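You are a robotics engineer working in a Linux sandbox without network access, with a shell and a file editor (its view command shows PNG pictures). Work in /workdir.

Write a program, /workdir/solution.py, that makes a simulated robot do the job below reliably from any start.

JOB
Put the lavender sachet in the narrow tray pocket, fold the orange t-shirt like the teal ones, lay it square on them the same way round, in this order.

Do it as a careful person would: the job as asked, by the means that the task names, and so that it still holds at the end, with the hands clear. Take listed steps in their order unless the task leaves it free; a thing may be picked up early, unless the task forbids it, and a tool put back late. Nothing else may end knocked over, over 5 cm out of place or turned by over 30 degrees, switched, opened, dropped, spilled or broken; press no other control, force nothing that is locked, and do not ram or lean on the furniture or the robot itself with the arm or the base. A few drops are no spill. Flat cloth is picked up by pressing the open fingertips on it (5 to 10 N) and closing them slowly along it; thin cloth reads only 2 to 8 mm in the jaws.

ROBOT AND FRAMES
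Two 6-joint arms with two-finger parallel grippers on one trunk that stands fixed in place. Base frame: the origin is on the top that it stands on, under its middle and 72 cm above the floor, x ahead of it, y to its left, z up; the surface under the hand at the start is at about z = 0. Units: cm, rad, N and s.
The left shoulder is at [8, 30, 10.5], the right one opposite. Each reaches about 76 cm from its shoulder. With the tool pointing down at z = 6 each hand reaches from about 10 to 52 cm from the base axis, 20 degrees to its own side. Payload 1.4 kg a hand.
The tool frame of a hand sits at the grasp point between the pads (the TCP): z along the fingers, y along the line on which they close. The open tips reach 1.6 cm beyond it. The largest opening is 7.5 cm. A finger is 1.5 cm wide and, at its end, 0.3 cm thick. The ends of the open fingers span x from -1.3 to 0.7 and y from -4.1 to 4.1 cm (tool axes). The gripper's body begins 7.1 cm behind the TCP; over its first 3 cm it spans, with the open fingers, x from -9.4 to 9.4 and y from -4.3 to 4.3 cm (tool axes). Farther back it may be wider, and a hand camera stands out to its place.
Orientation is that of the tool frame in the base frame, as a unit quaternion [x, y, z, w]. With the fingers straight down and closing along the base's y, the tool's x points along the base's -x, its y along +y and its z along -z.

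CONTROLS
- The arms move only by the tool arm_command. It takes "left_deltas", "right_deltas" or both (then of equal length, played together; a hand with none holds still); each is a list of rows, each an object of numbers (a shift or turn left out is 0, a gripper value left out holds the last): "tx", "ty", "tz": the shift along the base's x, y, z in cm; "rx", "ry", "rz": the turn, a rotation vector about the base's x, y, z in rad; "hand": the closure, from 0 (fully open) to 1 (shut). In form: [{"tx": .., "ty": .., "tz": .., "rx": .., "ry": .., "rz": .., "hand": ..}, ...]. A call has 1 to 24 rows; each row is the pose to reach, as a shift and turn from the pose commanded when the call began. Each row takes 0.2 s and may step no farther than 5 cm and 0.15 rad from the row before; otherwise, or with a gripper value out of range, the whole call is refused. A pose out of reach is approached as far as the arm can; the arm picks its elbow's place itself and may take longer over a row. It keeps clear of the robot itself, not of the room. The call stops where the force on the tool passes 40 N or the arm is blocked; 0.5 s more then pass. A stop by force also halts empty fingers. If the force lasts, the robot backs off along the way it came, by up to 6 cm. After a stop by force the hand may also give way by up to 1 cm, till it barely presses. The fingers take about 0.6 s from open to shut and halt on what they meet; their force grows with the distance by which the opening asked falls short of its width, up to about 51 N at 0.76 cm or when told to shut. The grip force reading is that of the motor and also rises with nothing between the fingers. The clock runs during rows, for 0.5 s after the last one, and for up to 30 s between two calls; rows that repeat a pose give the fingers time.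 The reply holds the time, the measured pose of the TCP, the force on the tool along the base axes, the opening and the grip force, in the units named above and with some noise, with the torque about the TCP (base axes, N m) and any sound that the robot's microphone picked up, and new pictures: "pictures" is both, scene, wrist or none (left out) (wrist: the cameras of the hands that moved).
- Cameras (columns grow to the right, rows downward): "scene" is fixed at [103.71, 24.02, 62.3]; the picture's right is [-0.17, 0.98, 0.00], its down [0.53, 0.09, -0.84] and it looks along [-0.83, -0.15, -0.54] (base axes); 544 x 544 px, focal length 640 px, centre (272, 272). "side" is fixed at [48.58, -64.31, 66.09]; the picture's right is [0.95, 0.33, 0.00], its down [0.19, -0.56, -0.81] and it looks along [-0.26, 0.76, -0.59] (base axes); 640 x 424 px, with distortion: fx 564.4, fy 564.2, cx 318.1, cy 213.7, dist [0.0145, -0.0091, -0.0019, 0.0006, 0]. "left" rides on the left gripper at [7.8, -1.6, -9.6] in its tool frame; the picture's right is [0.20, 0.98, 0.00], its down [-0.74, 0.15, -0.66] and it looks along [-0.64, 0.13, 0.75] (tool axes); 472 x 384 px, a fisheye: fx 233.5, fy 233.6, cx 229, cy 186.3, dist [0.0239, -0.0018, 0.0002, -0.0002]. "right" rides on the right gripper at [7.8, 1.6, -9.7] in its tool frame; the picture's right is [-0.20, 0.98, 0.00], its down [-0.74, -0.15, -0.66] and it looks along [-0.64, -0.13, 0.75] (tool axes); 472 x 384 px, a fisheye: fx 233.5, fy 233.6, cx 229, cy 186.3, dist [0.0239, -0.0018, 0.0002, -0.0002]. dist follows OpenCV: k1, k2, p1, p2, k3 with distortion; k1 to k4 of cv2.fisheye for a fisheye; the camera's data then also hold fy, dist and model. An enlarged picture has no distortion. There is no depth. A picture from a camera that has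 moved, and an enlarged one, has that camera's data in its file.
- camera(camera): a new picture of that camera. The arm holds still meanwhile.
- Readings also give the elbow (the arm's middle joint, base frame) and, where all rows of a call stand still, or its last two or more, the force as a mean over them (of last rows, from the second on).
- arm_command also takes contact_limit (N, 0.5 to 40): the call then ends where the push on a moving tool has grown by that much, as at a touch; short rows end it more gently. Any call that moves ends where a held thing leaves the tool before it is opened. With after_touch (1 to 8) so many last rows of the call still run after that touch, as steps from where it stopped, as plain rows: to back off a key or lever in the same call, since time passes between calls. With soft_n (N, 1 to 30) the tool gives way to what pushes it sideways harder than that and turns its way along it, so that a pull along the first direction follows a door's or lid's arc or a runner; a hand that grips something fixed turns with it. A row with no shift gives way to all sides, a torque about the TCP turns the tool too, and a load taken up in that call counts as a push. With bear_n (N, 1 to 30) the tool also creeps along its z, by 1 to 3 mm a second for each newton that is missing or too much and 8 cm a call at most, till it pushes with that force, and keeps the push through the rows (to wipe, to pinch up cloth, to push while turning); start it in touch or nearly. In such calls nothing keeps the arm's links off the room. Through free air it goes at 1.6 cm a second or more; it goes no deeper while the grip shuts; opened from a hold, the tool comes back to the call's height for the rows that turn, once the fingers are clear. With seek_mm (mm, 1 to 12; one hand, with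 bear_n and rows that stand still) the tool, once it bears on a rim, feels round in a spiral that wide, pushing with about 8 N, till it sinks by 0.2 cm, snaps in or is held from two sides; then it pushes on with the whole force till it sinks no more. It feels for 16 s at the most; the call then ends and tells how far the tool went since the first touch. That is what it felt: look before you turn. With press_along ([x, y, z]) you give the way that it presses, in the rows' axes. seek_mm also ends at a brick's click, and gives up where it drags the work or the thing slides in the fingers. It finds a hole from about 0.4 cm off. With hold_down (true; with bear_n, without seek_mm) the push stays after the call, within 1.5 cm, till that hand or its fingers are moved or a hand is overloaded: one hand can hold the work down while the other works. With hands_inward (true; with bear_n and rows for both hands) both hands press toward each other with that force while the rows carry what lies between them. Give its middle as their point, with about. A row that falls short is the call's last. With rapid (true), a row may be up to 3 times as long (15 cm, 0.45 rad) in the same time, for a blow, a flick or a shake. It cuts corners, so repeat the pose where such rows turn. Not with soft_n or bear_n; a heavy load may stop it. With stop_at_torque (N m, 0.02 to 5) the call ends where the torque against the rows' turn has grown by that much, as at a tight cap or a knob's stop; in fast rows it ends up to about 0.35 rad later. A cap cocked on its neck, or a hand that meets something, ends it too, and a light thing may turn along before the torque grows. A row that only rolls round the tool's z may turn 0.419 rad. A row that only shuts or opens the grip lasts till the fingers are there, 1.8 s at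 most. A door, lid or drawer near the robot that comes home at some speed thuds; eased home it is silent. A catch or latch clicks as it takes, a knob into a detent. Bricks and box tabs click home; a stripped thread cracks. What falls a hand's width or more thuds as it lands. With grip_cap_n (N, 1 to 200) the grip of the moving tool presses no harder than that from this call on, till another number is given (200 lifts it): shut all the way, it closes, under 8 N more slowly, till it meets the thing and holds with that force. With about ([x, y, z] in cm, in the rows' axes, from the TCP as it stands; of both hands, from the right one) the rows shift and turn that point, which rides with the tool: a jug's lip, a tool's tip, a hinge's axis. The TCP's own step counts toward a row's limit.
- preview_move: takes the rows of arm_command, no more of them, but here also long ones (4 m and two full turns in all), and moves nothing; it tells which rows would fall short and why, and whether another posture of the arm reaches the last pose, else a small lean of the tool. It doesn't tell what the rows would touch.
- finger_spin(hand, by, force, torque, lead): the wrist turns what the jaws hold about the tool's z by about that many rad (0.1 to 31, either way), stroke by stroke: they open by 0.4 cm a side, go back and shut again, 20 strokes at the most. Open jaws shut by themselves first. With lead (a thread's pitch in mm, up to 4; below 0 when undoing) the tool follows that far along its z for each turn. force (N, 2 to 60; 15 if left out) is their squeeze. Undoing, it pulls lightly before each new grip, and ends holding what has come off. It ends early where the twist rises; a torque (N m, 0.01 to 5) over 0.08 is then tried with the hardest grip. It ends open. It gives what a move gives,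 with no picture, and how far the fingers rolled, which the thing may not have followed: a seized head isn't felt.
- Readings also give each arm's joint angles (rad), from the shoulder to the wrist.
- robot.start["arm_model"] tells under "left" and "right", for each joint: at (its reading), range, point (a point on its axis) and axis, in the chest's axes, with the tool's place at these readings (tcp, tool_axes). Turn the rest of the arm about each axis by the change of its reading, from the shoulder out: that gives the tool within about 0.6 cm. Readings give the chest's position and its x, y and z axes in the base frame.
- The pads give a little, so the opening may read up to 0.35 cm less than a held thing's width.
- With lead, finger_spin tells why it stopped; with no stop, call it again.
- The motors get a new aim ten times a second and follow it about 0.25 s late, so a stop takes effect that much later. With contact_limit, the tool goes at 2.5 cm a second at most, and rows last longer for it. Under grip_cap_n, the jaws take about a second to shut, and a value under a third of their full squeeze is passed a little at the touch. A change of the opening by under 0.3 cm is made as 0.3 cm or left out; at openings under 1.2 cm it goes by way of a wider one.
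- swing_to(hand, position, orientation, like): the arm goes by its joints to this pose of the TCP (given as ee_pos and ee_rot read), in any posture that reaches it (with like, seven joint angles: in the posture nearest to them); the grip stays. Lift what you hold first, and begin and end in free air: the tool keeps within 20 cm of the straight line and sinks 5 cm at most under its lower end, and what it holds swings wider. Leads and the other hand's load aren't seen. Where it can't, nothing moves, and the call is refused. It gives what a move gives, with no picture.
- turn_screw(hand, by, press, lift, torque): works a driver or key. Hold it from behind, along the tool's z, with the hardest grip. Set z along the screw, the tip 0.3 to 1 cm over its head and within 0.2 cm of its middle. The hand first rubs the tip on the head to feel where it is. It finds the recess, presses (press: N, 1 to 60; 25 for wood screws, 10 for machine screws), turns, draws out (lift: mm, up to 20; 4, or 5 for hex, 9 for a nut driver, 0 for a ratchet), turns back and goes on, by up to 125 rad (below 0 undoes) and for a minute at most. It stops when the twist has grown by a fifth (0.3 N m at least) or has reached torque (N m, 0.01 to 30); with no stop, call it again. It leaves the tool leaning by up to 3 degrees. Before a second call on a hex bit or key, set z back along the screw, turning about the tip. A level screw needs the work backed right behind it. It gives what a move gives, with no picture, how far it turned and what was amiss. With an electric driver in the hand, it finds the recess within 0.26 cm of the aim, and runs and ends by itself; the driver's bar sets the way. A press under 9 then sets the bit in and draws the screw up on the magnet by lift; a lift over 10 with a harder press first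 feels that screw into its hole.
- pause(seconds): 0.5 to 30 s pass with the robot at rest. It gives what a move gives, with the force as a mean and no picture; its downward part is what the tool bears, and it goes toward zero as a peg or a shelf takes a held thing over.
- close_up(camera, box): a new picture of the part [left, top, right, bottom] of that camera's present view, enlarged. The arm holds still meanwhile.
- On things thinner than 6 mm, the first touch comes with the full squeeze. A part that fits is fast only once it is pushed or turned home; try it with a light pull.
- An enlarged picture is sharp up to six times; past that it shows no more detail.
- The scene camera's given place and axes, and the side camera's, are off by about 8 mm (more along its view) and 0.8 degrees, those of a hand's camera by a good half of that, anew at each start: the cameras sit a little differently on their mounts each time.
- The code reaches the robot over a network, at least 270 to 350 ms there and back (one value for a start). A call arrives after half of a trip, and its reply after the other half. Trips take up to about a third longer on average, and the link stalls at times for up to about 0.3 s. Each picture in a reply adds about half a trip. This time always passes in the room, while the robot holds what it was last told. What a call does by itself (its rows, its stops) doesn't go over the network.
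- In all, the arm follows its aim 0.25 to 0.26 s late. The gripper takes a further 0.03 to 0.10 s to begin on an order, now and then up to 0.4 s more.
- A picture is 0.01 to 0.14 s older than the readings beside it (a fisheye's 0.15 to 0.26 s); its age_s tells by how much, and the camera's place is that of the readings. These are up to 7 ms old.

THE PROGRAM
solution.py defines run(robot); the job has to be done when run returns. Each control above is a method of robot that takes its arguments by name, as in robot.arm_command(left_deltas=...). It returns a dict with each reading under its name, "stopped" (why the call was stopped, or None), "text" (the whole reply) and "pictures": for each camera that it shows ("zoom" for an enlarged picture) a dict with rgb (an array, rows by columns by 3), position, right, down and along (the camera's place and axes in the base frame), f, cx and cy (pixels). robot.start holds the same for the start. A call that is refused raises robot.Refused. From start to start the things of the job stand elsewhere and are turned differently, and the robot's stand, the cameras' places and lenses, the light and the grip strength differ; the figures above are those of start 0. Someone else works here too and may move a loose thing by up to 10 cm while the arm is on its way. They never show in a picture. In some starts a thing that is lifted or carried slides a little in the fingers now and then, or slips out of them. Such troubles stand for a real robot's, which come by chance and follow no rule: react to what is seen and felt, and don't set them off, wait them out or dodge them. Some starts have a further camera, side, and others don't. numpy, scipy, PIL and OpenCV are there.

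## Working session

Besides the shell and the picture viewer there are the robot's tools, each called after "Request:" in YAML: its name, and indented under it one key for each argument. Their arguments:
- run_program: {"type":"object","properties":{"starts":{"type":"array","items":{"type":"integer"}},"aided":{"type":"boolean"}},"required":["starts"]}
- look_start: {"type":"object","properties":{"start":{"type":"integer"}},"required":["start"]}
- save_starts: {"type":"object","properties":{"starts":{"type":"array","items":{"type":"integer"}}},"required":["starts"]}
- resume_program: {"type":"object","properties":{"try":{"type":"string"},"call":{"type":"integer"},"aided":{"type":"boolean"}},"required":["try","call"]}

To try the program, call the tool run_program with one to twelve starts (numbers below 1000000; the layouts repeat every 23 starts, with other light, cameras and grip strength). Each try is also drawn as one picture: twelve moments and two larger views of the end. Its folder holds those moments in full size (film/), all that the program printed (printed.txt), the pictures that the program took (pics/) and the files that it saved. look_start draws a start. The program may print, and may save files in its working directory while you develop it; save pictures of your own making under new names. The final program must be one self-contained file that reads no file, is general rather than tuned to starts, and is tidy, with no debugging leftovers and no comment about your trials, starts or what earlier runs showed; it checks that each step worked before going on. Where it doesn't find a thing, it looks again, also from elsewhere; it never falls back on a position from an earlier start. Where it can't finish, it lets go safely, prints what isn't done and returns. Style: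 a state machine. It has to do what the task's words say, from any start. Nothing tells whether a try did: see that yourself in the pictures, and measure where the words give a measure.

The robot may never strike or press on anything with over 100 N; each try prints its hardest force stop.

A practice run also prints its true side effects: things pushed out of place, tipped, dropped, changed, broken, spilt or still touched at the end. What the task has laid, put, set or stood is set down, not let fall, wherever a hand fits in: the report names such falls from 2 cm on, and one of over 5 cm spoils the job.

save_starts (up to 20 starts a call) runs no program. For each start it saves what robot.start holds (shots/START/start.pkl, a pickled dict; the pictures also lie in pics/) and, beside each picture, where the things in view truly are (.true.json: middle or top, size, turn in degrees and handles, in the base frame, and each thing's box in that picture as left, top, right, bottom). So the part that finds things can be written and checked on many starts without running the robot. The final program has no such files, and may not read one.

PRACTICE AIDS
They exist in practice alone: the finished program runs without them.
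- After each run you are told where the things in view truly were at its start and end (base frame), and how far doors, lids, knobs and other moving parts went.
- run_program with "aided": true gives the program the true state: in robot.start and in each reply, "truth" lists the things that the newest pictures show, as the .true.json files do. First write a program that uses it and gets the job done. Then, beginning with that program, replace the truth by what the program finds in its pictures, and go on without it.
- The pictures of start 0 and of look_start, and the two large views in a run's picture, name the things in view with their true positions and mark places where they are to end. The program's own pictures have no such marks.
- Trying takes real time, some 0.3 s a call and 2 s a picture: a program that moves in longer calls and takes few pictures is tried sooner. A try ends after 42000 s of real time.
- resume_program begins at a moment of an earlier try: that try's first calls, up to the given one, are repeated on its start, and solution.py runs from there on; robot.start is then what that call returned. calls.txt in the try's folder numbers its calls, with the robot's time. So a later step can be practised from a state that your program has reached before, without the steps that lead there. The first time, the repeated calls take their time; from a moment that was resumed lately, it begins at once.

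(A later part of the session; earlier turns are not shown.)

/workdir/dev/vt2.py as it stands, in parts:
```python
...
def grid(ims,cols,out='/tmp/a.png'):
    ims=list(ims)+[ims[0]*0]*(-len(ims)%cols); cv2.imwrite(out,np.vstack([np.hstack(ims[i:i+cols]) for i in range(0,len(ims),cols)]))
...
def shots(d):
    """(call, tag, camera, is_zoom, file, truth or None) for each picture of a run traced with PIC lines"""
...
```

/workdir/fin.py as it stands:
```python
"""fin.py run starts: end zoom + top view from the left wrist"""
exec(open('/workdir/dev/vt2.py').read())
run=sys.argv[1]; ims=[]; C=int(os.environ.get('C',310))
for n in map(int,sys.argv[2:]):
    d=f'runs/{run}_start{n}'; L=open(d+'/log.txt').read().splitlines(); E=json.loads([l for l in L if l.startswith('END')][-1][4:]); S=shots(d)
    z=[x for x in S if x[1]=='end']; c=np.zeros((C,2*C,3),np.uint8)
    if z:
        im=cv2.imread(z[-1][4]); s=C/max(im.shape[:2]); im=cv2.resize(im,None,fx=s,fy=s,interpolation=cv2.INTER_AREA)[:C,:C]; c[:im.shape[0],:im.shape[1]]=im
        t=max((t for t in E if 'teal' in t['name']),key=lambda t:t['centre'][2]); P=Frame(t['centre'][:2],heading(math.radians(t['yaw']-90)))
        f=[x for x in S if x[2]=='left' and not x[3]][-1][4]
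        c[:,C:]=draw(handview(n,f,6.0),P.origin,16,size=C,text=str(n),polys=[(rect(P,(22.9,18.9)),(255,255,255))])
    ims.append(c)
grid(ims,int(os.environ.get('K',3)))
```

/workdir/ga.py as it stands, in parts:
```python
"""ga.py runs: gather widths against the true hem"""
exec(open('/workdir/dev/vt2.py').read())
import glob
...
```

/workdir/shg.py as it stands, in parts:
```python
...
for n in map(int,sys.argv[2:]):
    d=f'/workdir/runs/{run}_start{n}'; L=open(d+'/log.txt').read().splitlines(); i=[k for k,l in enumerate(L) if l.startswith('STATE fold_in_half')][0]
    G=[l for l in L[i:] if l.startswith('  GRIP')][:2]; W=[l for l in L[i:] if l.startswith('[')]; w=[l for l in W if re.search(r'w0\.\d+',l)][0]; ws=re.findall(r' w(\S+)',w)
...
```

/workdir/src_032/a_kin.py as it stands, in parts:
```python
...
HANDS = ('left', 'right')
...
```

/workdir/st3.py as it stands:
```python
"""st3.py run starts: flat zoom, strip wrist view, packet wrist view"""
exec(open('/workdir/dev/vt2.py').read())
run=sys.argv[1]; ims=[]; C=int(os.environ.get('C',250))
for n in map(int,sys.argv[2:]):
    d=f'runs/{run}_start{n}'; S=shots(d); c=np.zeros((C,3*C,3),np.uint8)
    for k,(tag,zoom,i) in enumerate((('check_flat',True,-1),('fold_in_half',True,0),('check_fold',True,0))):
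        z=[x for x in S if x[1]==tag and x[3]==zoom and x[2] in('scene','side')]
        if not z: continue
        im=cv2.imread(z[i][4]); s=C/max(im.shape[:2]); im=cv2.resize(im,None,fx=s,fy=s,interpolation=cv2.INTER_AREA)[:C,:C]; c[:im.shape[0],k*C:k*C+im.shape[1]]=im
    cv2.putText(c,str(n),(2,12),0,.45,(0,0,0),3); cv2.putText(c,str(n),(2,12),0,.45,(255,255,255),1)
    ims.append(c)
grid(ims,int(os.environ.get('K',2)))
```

Request:
run_program:
  starts: [345,346,347,352,354,358,360,361,363,364,366,367]
  aided: true

```text
start 345: the program ran to its end; ended at 247 s after 92 calls; force stops 0; side effects: none; picture: runs/032_start345/film.png
truly, at the start (base frame, cm): lavender sachet middle [51.0, 12.0, 1.1], turned 100.0 degrees; narrow tray pocket top [47.3, 30.2, 0.6], turned 91.0 degrees; orange t-shirt middle [28.8, -18.3, 3.2], its own corners (two of the hem, then the upper outer ends) [[36.7, -18.8, 0.1], [29.4, -18.7, 0.1], [25.1, -7.9, 0.1], [33.3, -26.6, 0.1]], the middle of its top edge [20.7, -15.1, 0.5], 21% lying open; folded teal t-shirt middle [30.9, 29.8, 3.7], turned 91.0 degrees; laundry tray middle [34.1, 30.0, 1.2], turned 91.0 degrees; folded teal t-shirt middle [30.6, 30.1, 1.6], turned 90.0 degrees
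truly, at the end (base frame, cm): lavender sachet middle [46.8, 30.2, 1.7], turned 90.0 degrees; narrow tray pocket top [47.3, 30.2, 0.6], turned 91.0 degrees; orange t-shirt middle [32.9, 31.1, 6.6], its own corners (two of the hem, then the upper outer ends) [[35.0, 28.7, 4.9], [30.1, 35.6, 6.6], [35.1, 30.9, 7.6], [28.2, 24.3, 5.9]], the middle of its top edge [22.6, 31.1, 4.9], 28% lying open; folded teal t-shirt middle [30.9, 29.8, 3.7], turned 91.0 degrees; folded teal t-shirt middle [30.6, 30.1, 1.6], turned 90.0 degrees; laundry tray middle [34.1, 30.0, 1.2], turned 91.0 degrees
Not done: lay it on the pile

start 346: the program ran to its end; ended at 249 s after 96 calls; force stops 0; side effects: none; picture: runs/032_start346/film.png
truly, at the start (base frame, cm): lavender sachet middle [50.2, 17.1, 1.1], turned 96.0 degrees; narrow tray pocket top [44.6, 34.4, 0.6], turned 84.0 degrees; orange t-shirt middle [34.2, -14.9, 3.2], its own corners (two of the hem, then the upper outer ends) [[42.0, -13.5, 0.1], [34.9, -15.1, 0.1], [28.2, -5.6, 0.1], [40.5, -21.9, 0.1]], the middle of its top edge [25.6, -13.6, 0.5], 21% lying open; laundry tray middle [31.4, 35.8, 1.2], turned 84.0 degrees; folded teal t-shirt middle [28.3, 35.9, 3.7], turned 84.0 degrees; folded teal t-shirt middle [28.2, 36.8, 1.6], turned 83.0 degrees
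truly, at the end (base frame, cm): lavender sachet middle [44.2, 34.1, 1.7], turned 83.0 degrees; narrow tray pocket top [44.6, 34.4, 0.6], turned 84.0 degrees; orange t-shirt middle [29.7, 36.6, 6.5], its own corners (two of the hem, then the upper outer ends) [[24.3, 37.5, 5.6], [24.6, 39.0, 6.0], [28.3, 38.9, 5.7], [25.7, 32.1, 5.7]], the middle of its top edge [18.0, 37.5, 4.9], 25% lying open; folded teal t-shirt middle [28.3, 35.9, 3.7], turned 84.0 degrees; folded teal t-shirt middle [28.1, 36.8, 1.6], turned 83.0 degrees; laundry tray middle [31.4, 35.8, 1.2], turned 84.0 degrees
Not done: lay it on the pile

start 347: the program ran to its end; ended at 245 s after 93 calls; force stops 0; side effects: none; picture: runs/032_start347/film.png
truly, at the start (base frame, cm): lavender sachet middle [51.3, 0.7, 1.1], turned 85.0 degrees; narrow tray pocket top [47.5, 21.4, 0.6], turned 92.0 degrees; orange t-shirt middle [36.3, -31.3, 3.2], its own corners (two of the hem, then the upper outer ends) [[44.1, -29.8, 0.1], [37.0, -31.5, 0.1], [30.1, -22.1, 0.1], [42.8, -38.2, 0.1]], the middle of its top edge [27.7, -30.1, 0.5], 20% lying open; folded teal t-shirt middle [31.2, 20.6, 3.7], turned 92.0 degrees; laundry tray middle [34.3, 20.9, 1.2], turned 92.0 degrees; folded teal t-shirt middle [30.7, 20.9, 1.6], turned 91.0 degrees
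truly, at the end (base frame, cm): lavender sachet middle [47.2, 21.5, 1.7], turned 88.0 degrees; narrow tray pocket top [47.5, 21.4, 0.6], turned 92.0 degrees; orange t-shirt middle [32.3, 20.4, 6.3], its own corners (two of the hem, then the upper outer ends) [[25.7, 16.2, 5.5], [28.4, 21.2, 6.3], [29.6, 26.6, 6.5], [31.6, 11.9, 4.7]], the middle of its top edge [20.2, 19.9, 4.9], 29% lying open; folded teal t-shirt middle [31.2, 20.6, 3.7], turned 92.0 degrees; folded teal t-shirt middle [30.7, 20.9, 1.6], turned 91.0 degrees; laundry tray middle [34.3, 20.9, 1.2], turned 92.0 degrees
Done.

start 352: the program ran to its end; ended at 242 s after 96 calls; force stops 0; side effects: none; picture: runs/032_start352/film.png
truly, at the start (base frame, cm): lavender sachet middle [48.4, 1.8, 1.1], turned 126.0 degrees; narrow tray pocket top [47.5, 20.7, 0.6], turned 89.0 degrees; orange t-shirt middle [31.1, -24.9, 3.2], its own corners (two of the hem, then the upper outer ends) [[38.8, -22.9, 0.1], [31.8, -25.1, 0.1], [24.3, -16.2, 0.1], [38.0, -31.3, 0.1]], the middle of its top edge [22.4, -24.3, 0.5], 20% lying open; folded teal t-shirt middle [31.2, 20.8, 3.7], turned 89.0 degrees; laundry tray middle [34.3, 20.9, 1.2], turned 89.0 degrees; folded teal t-shirt middle [30.9, 21.3, 1.6], turned 88.0 degrees
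truly, at the end (base frame, cm): lavender sachet middle [47.6, 19.2, 1.7], turned 88.0 degrees; narrow tray pocket top [47.5, 20.7, 0.6], turned 89.0 degrees; orange t-shirt middle [32.2, 20.1, 6.3], its own corners (two of the hem, then the upper outer ends) [[27.9, 17.9, 5.7], [27.5, 22.0, 5.8], [27.2, 25.6, 6.0], [31.2, 10.9, 5.7]], the middle of its top edge [24.2, 19.9, 4.9], 26% lying open; folded teal t-shirt middle [31.2, 20.8, 3.7], turned 89.0 degrees; folded teal t-shirt middle [30.9, 21.3, 1.6], turned 88.0 degrees; laundry tray middle [34.3, 20.9, 1.2], turned 89.0 degrees
Done.

start 354: the program ran to its end; ended at 253 s after 98 calls; force stops 0; side effects: none; picture: runs/032_start354/film.png
truly, at the start (base frame, cm): lavender sachet middle [50.7, 0.3, 1.1], turned 107.0 degrees; narrow tray pocket top [47.2, 19.0, 0.6], turned 90.0 degrees; orange t-shirt middle [28.9, -26.2, 3.2], its own corners (two of the hem, then the upper outer ends) [[36.6, -27.9, 0.1], [29.4, -26.7, 0.1], [26.8, -15.4, 0.1], [32.1, -35.1, 0.1]], the middle of its top edge [21.4, -21.8, 0.5], 21% lying open; folded teal t-shirt middle [30.9, 18.8, 3.7], turned 90.0 degrees; laundry tray middle [34.0, 19.0, 1.2], turned 90.0 degrees; folded teal t-shirt middle [30.6, 19.2, 1.6], turned 89.0 degrees
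truly, at the end (base frame, cm): lavender sachet middle [46.7, 18.6, 1.7], turned 88.0 degrees; narrow tray pocket top [47.2, 19.0, 0.6], turned 90.0 degrees; orange t-shirt middle [33.1, 19.2, 6.6], its own corners (two of the hem, then the upper outer ends) [[26.8, 15.6, 5.6], [28.3, 22.6, 6.1], [28.1, 19.0, 6.7], [31.6, 12.1, 5.8]], the middle of its top edge [25.8, 19.4, 5.0], 25% lying open; folded teal t-shirt middle [30.8, 18.8, 3.7], turned 90.0 degrees; folded teal t-shirt middle [30.5, 19.2, 1.6], turned 89.0 degrees; laundry tray middle [33.9, 19.0, 1.2], turned 90.0 degrees
Done.

start 358: the program ran to its end; ended at 251 s after 98 calls; force stops 0; side effects: none; picture: runs/032_start358/film.png
truly, at the start (base frame, cm): lavender sachet middle [45.9, 20.6, 1.1], turned 111.0 degrees; narrow tray pocket top [42.3, 39.0, 0.6], turned 90.0 degrees; orange t-shirt middle [35.0, -5.0, 3.2], its own corners (two of the hem, then the upper outer ends) [[42.7, -2.9, 0.1], [35.7, -5.2, 0.1], [28.2, 3.7, 0.1], [41.9, -11.4, 0.1]], the middle of its top edge [26.3, -4.4, 0.5], 20% lying open; laundry tray middle [29.0, 39.0, 1.2], turned 90.0 degrees; folded teal t-shirt middle [25.9, 38.8, 3.7], turned 90.0 degrees; folded teal t-shirt middle [25.6, 39.2, 1.6], turned 89.0 degrees
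truly, at the end (base frame, cm): lavender sachet middle [42.0, 38.2, 1.7], turned 89.0 degrees; narrow tray pocket top [42.2, 39.0, 0.6], turned 90.0 degrees; orange t-shirt middle [27.1, 39.1, 6.6], its own corners (two of the hem, then the upper outer ends) [[27.7, 38.5, 4.9], [23.1, 42.3, 5.9], [25.9, 40.9, 6.5], [22.8, 31.1, 5.8]], the middle of its top edge [16.7, 38.7, 4.9], 25% lying open; folded teal t-shirt middle [25.8, 38.8, 3.7], turned 90.0 degrees; folded teal t-shirt middle [25.6, 39.2, 1.6], turned 89.0 degrees; laundry tray middle [29.0, 39.0, 1.2], turned 90.0 degrees
Done.

start 360: the program ran to its end; ended at 261 s after 98 calls; force stops 0; side effects: none; picture: runs/032_start360/film.png
truly, at the start (base frame, cm): lavender sachet middle [45.1, 24.4, 1.1], turned 85.0 degrees; narrow tray pocket top [42.0, 44.9, 0.6], turned 89.0 degrees; orange t-shirt middle [35.1, -3.1, 3.2], its own corners (two of the hem, then the upper outer ends) [[42.8, -1.0, 0.1], [35.8, -3.3, 0.1], [28.3, 5.6, 0.1], [42.0, -9.5, 0.1]], the middle of its top edge [26.4, -2.5, 0.5], 21% lying open; laundry tray middle [28.8, 45.1, 1.2], turned 89.0 degrees; folded teal t-shirt middle [25.6, 44.9, 3.7], turned 90.0 degrees; folded teal t-shirt middle [25.4, 45.4, 1.6], turned 89.0 degrees
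truly, at the end (base frame, cm): lavender sachet middle [42.0, 44.5, 1.7], turned -92.0 degrees; narrow tray pocket top [42.0, 44.9, 0.6], turned 89.0 degrees; orange t-shirt middle [27.2, 43.8, 6.3], its own corners (two of the hem, then the upper outer ends) [[20.5, 40.4, 5.6], [21.7, 47.2, 5.7], [23.6, 44.2, 5.9], [25.6, 36.5, 6.8]], the middle of its top edge [16.9, 43.8, 4.9], 27% lying open; folded teal t-shirt middle [25.6, 44.9, 3.7], turned 90.0 degrees; folded teal t-shirt middle [25.4, 45.4, 1.6], turned 89.0 degrees; laundry tray middle [28.7, 45.1, 1.2], turned 89.0 degrees
Done.

start 361: the program ran to its end; ended at 250 s after 91 calls; force stops 0; side effects: none; picture: runs/032_start361/film.png
truly, at the start (base frame, cm): lavender sachet middle [53.4, 6.6, 1.1], turned 94.0 degrees; narrow tray pocket top [52.3, 24.0, 0.6], turned 90.0 degrees; orange t-shirt middle [32.4, -23.5, 3.2], its own corners (two of the hem, then the upper outer ends) [[39.7, -20.4, 0.1], [33.2, -23.6, 0.1], [24.5, -15.8, 0.1], [40.2, -28.9, 0.1]], the middle of its top edge [23.8, -24.1, 0.5], 21% lying open; folded teal t-shirt middle [35.9, 23.8, 3.7], turned 90.0 degrees; folded teal t-shirt middle [35.6, 24.2, 1.6], turned 89.0 degrees; laundry tray middle [39.0, 24.0, 1.2], turned 90.0 degrees
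truly, at the end (base frame, cm): lavender sachet middle [52.5, 22.9, 1.7], turned 87.0 degrees; narrow tray pocket top [52.2, 24.0, 0.6], turned 90.0 degrees; orange t-shirt middle [37.1, 22.9, 6.3], its own corners (two of the hem, then the upper outer ends) [[30.7, 20.4, 6.1], [31.6, 24.1, 5.5], [35.0, 21.3, 6.8], [37.4, 16.2, 5.6]], the middle of its top edge [28.5, 22.0, 4.9], 26% lying open; folded teal t-shirt middle [35.9, 23.8, 3.7], turned 90.0 degrees; folded teal t-shirt middle [35.6, 24.2, 1.6], turned 89.0 degrees; laundry tray middle [39.0, 24.0, 1.2], turned 90.0 degrees
Done.

start 363: the simulator could not run this start; take another

start 364: the program ran to its end; ended at 242 s after 91 calls; force stops 0; side effects: none; picture: runs/032_start364/film.png
truly, at the start (base frame, cm): lavender sachet middle [52.1, 20.6, 1.1], turned 96.0 degrees; narrow tray pocket top [47.1, 41.6, 0.6], turned 92.0 degrees; orange t-shirt middle [38.6, -5.7, 3.2], its own corners (two of the hem, then the upper outer ends) [[46.0, -2.8, 0.1], [39.4, -5.8, 0.1], [30.8, 2.1, 0.1], [46.2, -11.3, 0.1]], the middle of its top edge [29.9, -6.2, 0.5], 20% lying open; folded teal t-shirt middle [30.7, 40.7, 3.7], turned 93.0 degrees; laundry tray middle [33.8, 41.1, 1.2], turned 92.0 degrees; folded teal t-shirt middle [30.2, 40.9, 1.6], turned 92.0 degrees
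truly, at the end (base frame, cm): lavender sachet middle [46.9, 40.9, 1.7], turned 92.0 degrees; narrow tray pocket top [47.1, 41.6, 0.6], turned 92.0 degrees; orange t-shirt middle [31.9, 40.4, 6.2], its own corners (two of the hem, then the upper outer ends) [[25.8, 39.4, 5.8], [26.1, 46.3, 5.4], [31.9, 44.2, 5.7], [28.7, 34.5, 4.9]], the middle of its top edge [22.4, 39.9, 5.0], 29% lying open; folded teal t-shirt middle [30.6, 40.5, 3.7], turned 92.0 degrees; folded teal t-shirt middle [30.2, 40.9, 1.6], turned 92.0 degrees; laundry tray middle [33.8, 41.1, 1.2], turned 92.0 degrees
Done.

start 366: the program ran to its end; ended at 269 s after 101 calls; force stops 0; side effects: none; picture: runs/032_start366/film.png
truly, at the start (base frame, cm): lavender sachet middle [48.2, -0.9, 1.1], turned 100.0 degrees; narrow tray pocket top [47.3, 19.0, 0.6], turned 90.0 degrees; orange t-shirt middle [29.0, -26.8, 3.2], its own corners (two of the hem, then the upper outer ends) [[36.7, -25.0, 0.1], [29.7, -27.0, 0.1], [22.4, -17.9, 0.1], [35.7, -33.4, 0.1]], the middle of its top edge [20.3, -25.9, 0.5], 21% lying open; folded teal t-shirt middle [30.9, 18.8, 3.7], turned 90.0 degrees; laundry tray middle [34.0, 19.0, 1.2], turned 90.0 degrees; folded teal t-shirt middle [30.6, 19.2, 1.6], turned 89.0 degrees
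truly, at the end (base frame, cm): lavender sachet middle [47.0, 19.3, 1.7], turned 84.0 degrees; narrow tray pocket top [47.2, 19.0, 0.6], turned 90.0 degrees; orange t-shirt middle [32.4, 19.2, 6.6], its own corners (two of the hem, then the upper outer ends) [[32.7, 14.1, 5.4], [28.9, 27.7, 5.0], [30.2, 19.9, 5.7], [31.8, 12.3, 5.1]], the middle of its top edge [22.7, 18.9, 4.9], 28% lying open; folded teal t-shirt middle [30.9, 18.8, 3.7], turned 90.0 degrees; folded teal t-shirt middle [30.6, 19.2, 1.6], turned 89.0 degrees; laundry tray middle [34.0, 19.0, 1.2], turned 90.0 degrees
Done.

start 367: the simulator could not run this start; take another
```

```bash
cd /workdir; S="345 346 347 352 354 358 360 361 364 366"; python hs2.py 032; python pk2.py 032 $S; grep -h "TROUBLE\|FAULT" runs/032*/log.txt | cut -c1-150; python ga.py 032 | sed 's/np.float64//g; s/[()]//g'; C=250 python fin.py 032 $S
```

```text
345 table neck -6.9 far 15.0 hem 2.6 n2f 21.8 w 20.8/13.2 top4.7 yaw -1 ax -2 | seen -6.6 17.6 pile -0.5 hands 3.5>-2.1(cmd-2.4) t0.3 yaw-1>-6 FOLD[] | end neck -8.3 far 10.2 n2f 18.5 ctr  0.9 t  1.4  1.8 w 19.8/15.2 yaw  5 ax  1 top9.6
346 table neck -6.2 far 16.5 hem 0.9 n2f 22.6 w 16.2/12.0 top4.8 yaw -3 ax  0 | seen -6.6 17.0 pile -0.6 hands 3.8>-1.7(cmd-2.2) t0.8 yaw-3>-2 FOLD[] | end neck-10.4 far 10.7 n2f 21.1 ctr  0.1 t  0.5  0.9 w 16.4/15.2 yaw -3 ax  1 top9.5
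347 table neck -6.7 far 16.6 hem 2.0 n2f 23.3 w 19.7/15.1 top3.6 yaw  1 ax  1 | seen -6.9 17.0 pile -0.1 hands 3.7>-1.5(cmd-1.8) t-1.8 yaw2>-1 FOLD[] | end neck-11.0 far 10.3 n2f 21.3 ctr -0.5 t -0.3 -0.0 w 19.6/16.2 yaw  3 ax  1 top9.4
352 table neck -7.2 far 15.8 hem 1.2 n2f 23.0 w 17.6/15.8 top4.1 yaw -0 ax  2 | seen -6.0 16.6 pile -0.5 hands 3.5>-1.4(cmd-1.9) t0.2 yaw-1>-4 FOLD[] | end neck -7.0 far 11.0 n2f 18.0 ctr  1.9 t -1.0 -0.4 w 17.7/16.2 yaw  2 ax  2 top9.6
354 table neck -7.9 far 15.9 hem 1.3 n2f 23.8 w 16.6/11.5 top4.5 yaw -0 ax -3 | seen -8.3 16.8 pile  0.1 hands 3.6>-0.4(cmd-0.8) t-0.2 yaw2>-1 FOLD[] | end neck -5.0 far 12.0 n2f 17.0 ctr  3.4 t  0.6  0.1 w 16.4/15.4 yaw -2 ax -2 top10.4
358 table neck -7.0 far 16.3 hem 0.5 n2f 23.3 w 17.4/14.1 top3.8 yaw -3 ax -1 | seen -6.2 17.2 pile -0.6 hands 3.7>-2.1(cmd-2.5) t0.4 yaw-2>-7 FOLD[] | end neck -9.1 far 10.4 n2f 19.5 ctr  0.6 t -0.1 -0.2 w 15.9/16.3 yaw -3 ax -0 top10.1
360 table neck -5.7 far 16.4 hem 0.9 n2f 22.1 w 18.9/16.1 top4.3 yaw  0 ax  1 | seen -5.8 17.0 pile  0.7 hands 3.6>-0.9(cmd-1.4) t-1.2 yaw0>-7 FOLD[] | end neck -8.7 far 10.7 n2f 19.4 ctr  0.9 t -1.1 -1.1 w 18.8/17.5 yaw -2 ax  0 top9.6
361 table neck -5.7 far 16.9 hem 0.9 n2f 22.6 w 18.6/14.9 top3.2 yaw -0 ax  1 | seen -6.3 17.3 pile -0.3 hands 3.4>-1.9(cmd-2.3) t-1.3 yaw-2>-3 FOLD[] | end neck -7.4 far 10.7 n2f 18.1 ctr  1.6 t -1.8 -0.6 w 18.6/16.4 yaw  4 ax  4 top9.4
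364 table neck -5.8 far 16.4 hem 0.4 n2f 22.2 w 18.6/17.3 top3.7 yaw -5 ax -0 | seen -5.6 17.0 pile -0.2 hands 3.6>-1.6(cmd-2.1) t0.1 yaw-3>-3 FOLD[] | end neck -8.2 far 10.7 n2f 19.0 ctr  1.2 t -0.3 -0.6 w 18.5/17.5 yaw -3 ax -1 top8.5
366 table neck -6.4 far 16.4 hem 2.7 n2f 22.9 w 19.7/14.9 top3.8 yaw -4 ax -2 | seen -4.7 18.1 pile  0.1 hands 4.1>-2.2(cmd-2.5) t-0.3 yaw0>-2 FOLD[] | end neck -8.2 far 10.8 n2f 19.0 ctr  1.2 t  0.1  0.3 w 18.5/16.7 yaw 11 ax  1 top9.9
  FAULT the controller broke the call off; the robot may have moved | time_s: 94.5 left_ee_pos: [29.84, 0.9, 2.13] left_ee_rot: [-0.186, 0.982, -0.026
032_start345 w ['0.87', '0.87'] sides [10.1, -10.5] cmd t [4.1, -3.6] at t [3.6, -3.6] s 3.6 z [0.5, 0.7] hem s [1.4 3.9] t [-0.6  4.9] neck [-6.9  0.8]
032_start346 w ['0.8', '0.8'] sides [8.4, -10.8] cmd t [4.0, -4.0] at t [3.5, -3.7] s 3.9 z [0.6, 1.1] hem s [1.3 0.6] t [-0.4  1.4] neck [-6.2 -0.5]
032_start347 w ['0.87', '0.87'] sides [11.5, -8.6] cmd t [4.4, -5.0] at t [3.7, -4.7] s 3.5 z [1.3, 0.8] hem s [0.5 3.4] t [-2.3  2.8] neck [-6.7  1.5]
032_start352 w ['0.86', '0.86'] sides [9.0, -9.0] cmd t [4.4, -4.4] at t [3.7, -4.1] s 3.6 z [0.8, 1.3] hem s [1.5 1. ] t [-2.7  0.6] neck [-7.2 -1.5]
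032_start354 w ['0.7', '0.75'] sides [9.9, -9.3] cmd t [5.2, -4.6] at t [4.5, -4.4] s 3.4 z [0.8, 0.5] hem s [1.2 1.4] t [-2.5  4.2] neck [-7.9  1.5]
032_start358 w ['0.83', '0.86'] sides [9.5, -10.5] cmd t [5.4, -4.6] at t [4.7, -3.9] s 3.9 z [0.6, 1.1] hem s [-0.5  1.5] t [-2.2  2.1] neck [-7.  0.]
032_start360 w ['0.89', '0.81'] sides [10.8, -8.6] cmd t [4.4, -4.1] at t [4.0, -3.1] s 3.6 z [1.2, 1.0] hem s [0.9 1. ] t [-2.3  4.1] neck [-5.7  1.4]
032_start361 w ['0.81', '0.81'] sides [10.2, -8.8] cmd t [4.2, -4.7] at t [3.6, -4.3] s 3.5 z [1.3, 0.6] hem s [0.6 1.1] t [-1.8  2.5] neck [-5.7  0.3]
032_start364 w ['0.78', '0.78'] sides [10.6, -11.4] cmd t [4.8, -4.4] at t [4.1, -4.1] s 3.8 z [0.7, 1.3] hem s [-0.3  1.1] t [-1.7  4.8] neck [-5.8 -1.3]
032_start366 w ['1.0', '0.85'] sides [10.2, -10.1] cmd t [5.0, -4.7] at t [4.5, -4.6] s 4.1 z [1.2, 0.6] hem s [0.5 4.9] t [-2.2 12. ] neck [-6.4  0.2]Traceback (most recent call last):
  File "/workdir/hs2.py", line 13, in <module>
    var=[l for l in L if 'VARIANT' in l][0][8:]
        ~~~~~~~~~~~~~~~~~~~~~~~~~~~~~~~~^^^
IndexError: list index out of range
```

View /tmp/a.png

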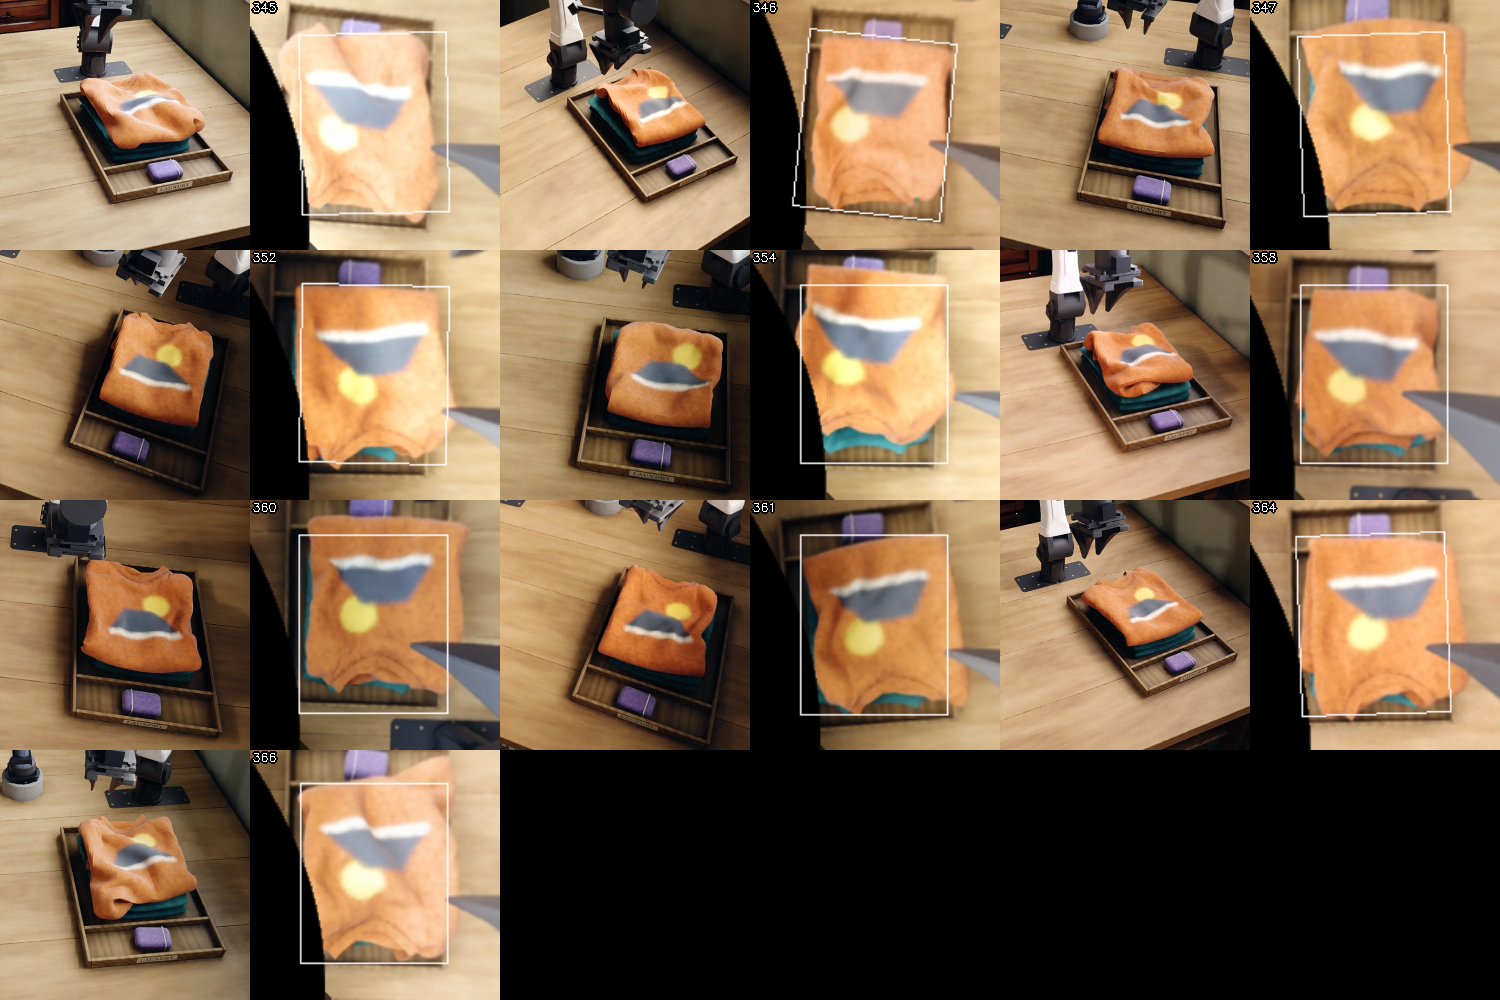

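```bash
cd /workdir; for n in 345 346 354 366; do awk '/STATE check_stack/{f=1} f' runs/032_start$n/log.txt | grep "extents\|RESULT" | cut -c1-200; grep CAMERA runs/032_start$n/log.txt; done; sed -i "s/var=\[l for l in L if 'VARIANT' in l\]\[0\]\[8:\]/var=([l for l in L if 'VARIANT' in l] or [''])[0][8:]/" hs2.py; python hs2.py 032;  C=300 python st3.py 032 345 358 366 354 364
```

```text
  extents [-12.2, 12.3, -8.2, 12.6]
RESULT end s [-9.9, -11.7, 11.1, 9.4, -8.3] t [7.7, -7.5, -8.1, 11.7, 1.4] top 9.6 teal [0.0, 0.0] 0
CAMERA scene
  extents [-10.2, 12.1, -6.1, 11.6]
RESULT end s [-9.0, 10.3, 11.1, -9.9, -10.4] t [-7.0, -7.3, 9.1, 8.2, 0.5] top 9.5 teal [0.0, 0.0] 0
CAMERA scene
  extents [-9.8, 12.6, -8.6, 10.1]
RESULT end s [-8.2, 11.7, 12.3, -6.3, -5.0] t [-7.0, -8.1, 8.3, 8.4, 0.6] top 10.4 teal [-0.1, 0.0] 0
CAMERA scene
  extents [-11.2, 12.8, -9.5, 10.1]
RESULT end s [-8.3, -10.8, 12.6, 9.1, -8.2] t [9.1, -7.6, -8.9, 9.6, 0.1] top 9.9 teal [0.0, 0.0] 0
CAMERA scene
032_start345  drawn near  1.4 hem  3.0 neck 39.9 | land -3.4 hem  2.3 neck -5.5 far 14.8 n2f 20.3 | rel hem  2.4 neck -6.9 far 14.8 n2f 21.8 w 20.6/12.9 top4.7 
032_start346  drawn near  0.4 hem  1.0 neck 41.9 | land -3.9 hem  0.8 neck -2.2 far 16.3 n2f 18.5 | rel hem  0.9 neck -6.1 far 16.5 n2f 22.6 w 16.2/11.9 top4.8 
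032_start347  drawn near  0.5 hem  1.9 neck 42.3 | land -3.3 hem  1.9 neck -0.9 far 16.6 n2f 17.4 | rel hem  2.0 neck -6.7 far 16.7 n2f 23.3 w 19.7/15.1 top3.6 
032_start352  drawn near -0.6 hem  1.3 neck 40.8 | land -3.3 hem  1.0 neck -3.0 far 15.8 n2f 18.7 | rel hem  1.2 neck -7.1 far 15.9 n2f 23.0 w 17.6/15.8 top4.1 
032_start354  drawn near  0.4 hem  1.4 neck 42.3 | land -4.2 hem  1.4 neck -2.6 far 16.0 n2f 18.5 | rel hem  1.4 neck -7.9 far 15.9 n2f 23.8 w 16.6/11.5 top4.5 
032_start358  drawn near  0.1 hem  0.6 neck 42.1 | land -3.5 hem  0.4 neck -2.1 far 16.2 n2f 18.3 | rel hem  0.5 neck -7.0 far 16.3 n2f 23.3 w 17.4/14.0 top3.8 
032_start360  drawn near  0.4 hem  1.0 neck 42.2 | land -3.2 hem  0.9 neck -1.4 far 16.5 n2f 17.9 | rel hem  1.0 neck -5.7 far 16.5 n2f 22.1 w 18.8/16.1 top4.3 
032_start361  drawn near -0.1 hem  0.8 neck 41.7 | land -3.3 hem  0.8 neck -2.3 far 16.9 n2f 19.2 | rel hem  0.9 neck -5.7 far 16.9 n2f 22.6 w 18.6/14.9 top3.2 
032_start364  drawn near -1.2 hem  0.2 neck 41.0 | land -3.2 hem  0.2 neck -2.7 far 16.2 n2f 18.9 | rel hem  0.3 neck -5.7 far 16.4 n2f 22.1 w 18.6/17.2 top3.7 
032_start366  drawn near  0.3 hem  2.8 neck 41.6 | land -3.2 hem  2.7 neck -2.4 far 16.4 n2f 18.8 | rel hem  2.8 neck -6.4 far 16.4 n2f 22.8 w 19.7/14.9 top3.8 
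```

View /tmp/a.png

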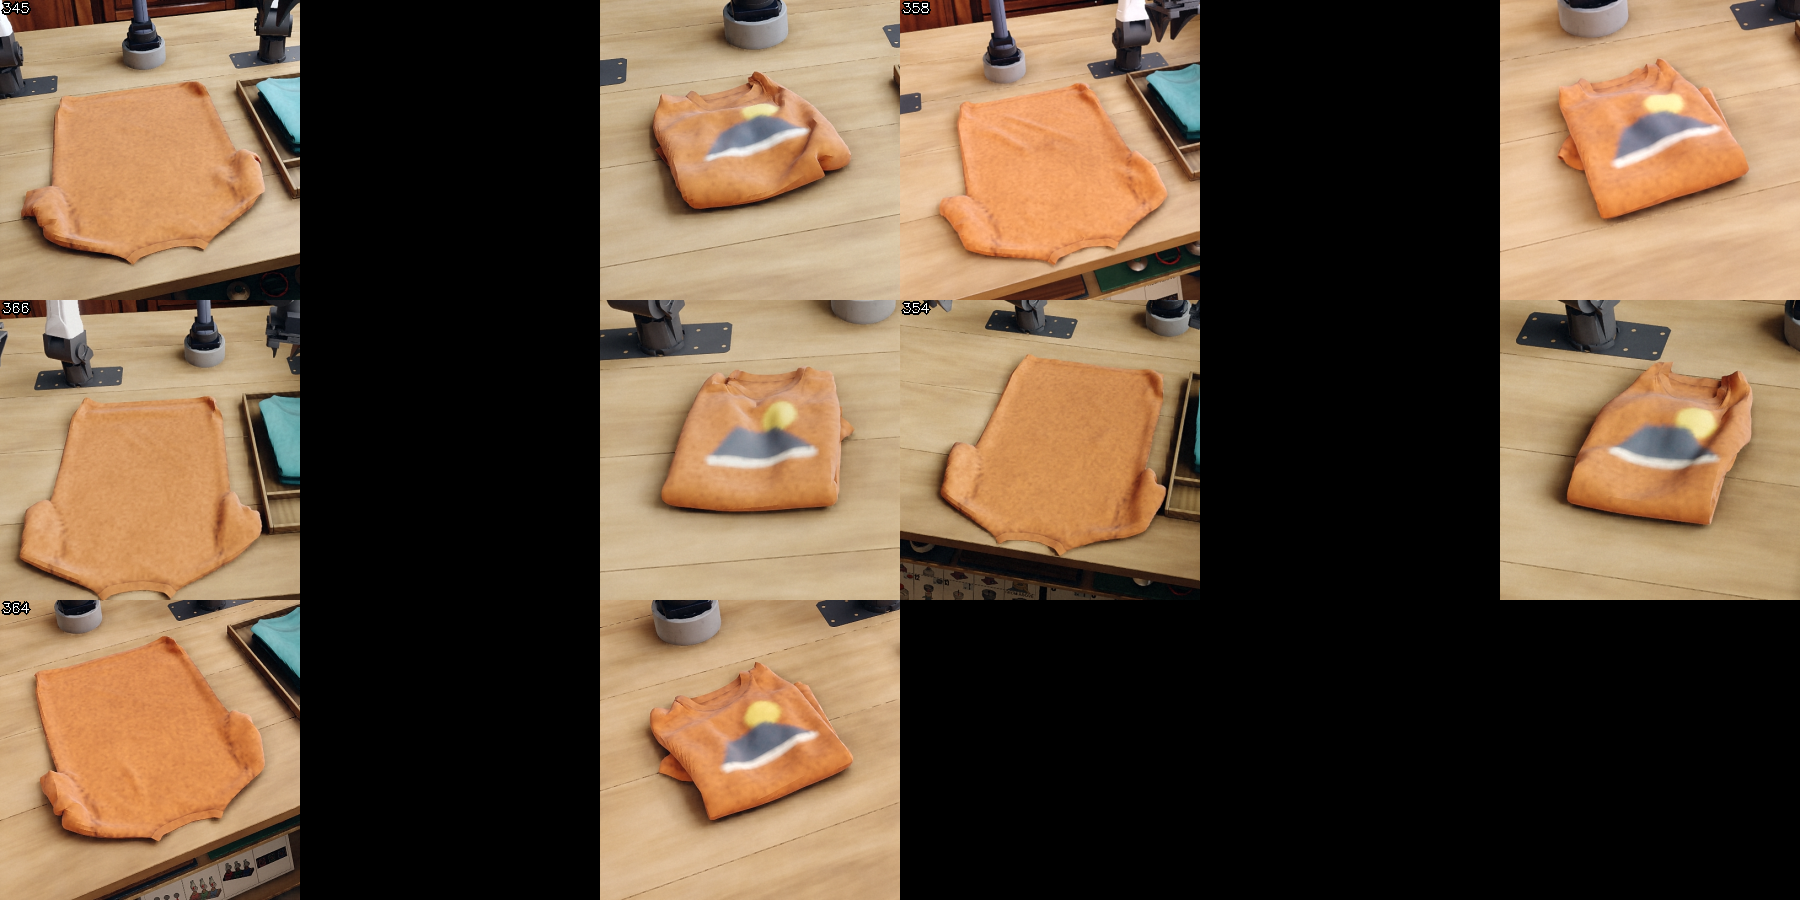

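```bash
cd /workdir; cat > strip.py <<'EOF'
"""strip.py run starts: strip before the half fold, drawn, landed"""
exec(open('/workdir/dev/vt2.py').read())
run=sys.argv[1]; ims=[]; C=int(os.environ.get('C',300))
def fit(f,t):
    im=cv2.imread(f); s=C/max(im.shape[:2]); im=cv2.resize(im,None,fx=s,fy=s,interpolation=cv2.INTER_AREA)[:C,:C]; c=np.zeros((C,C,3),np.uint8); c[:im.shape[0],:im.shape[1]]=im
    cv2.putText(c,t,(3,14),0,.5,(0,0,0),3); cv2.putText(c,t,(3,14),0,.5,(255,255,255),1); return c
for n in map(int,sys.argv[2:]):
    S=shots(f'runs/{run}_start{n}'); row=[]
    for tag in os.environ.get('T','fold_sides,drawn').split(','):
        z=[x for x in S if x[1]==tag and x[3] and x[2] not in HANDS]
        row.append(fit(z[-1][4],f'{n} {tag}') if z else np.zeros((C,C,3),np.uint8))
    ims.append(np.hstack(row))
grid(ims,int(os.environ.get('K',3)))
EOF
C=300 python strip.py 032 345 346 347 352 354 358 360 361 364 366
```

```text
(no output)
```

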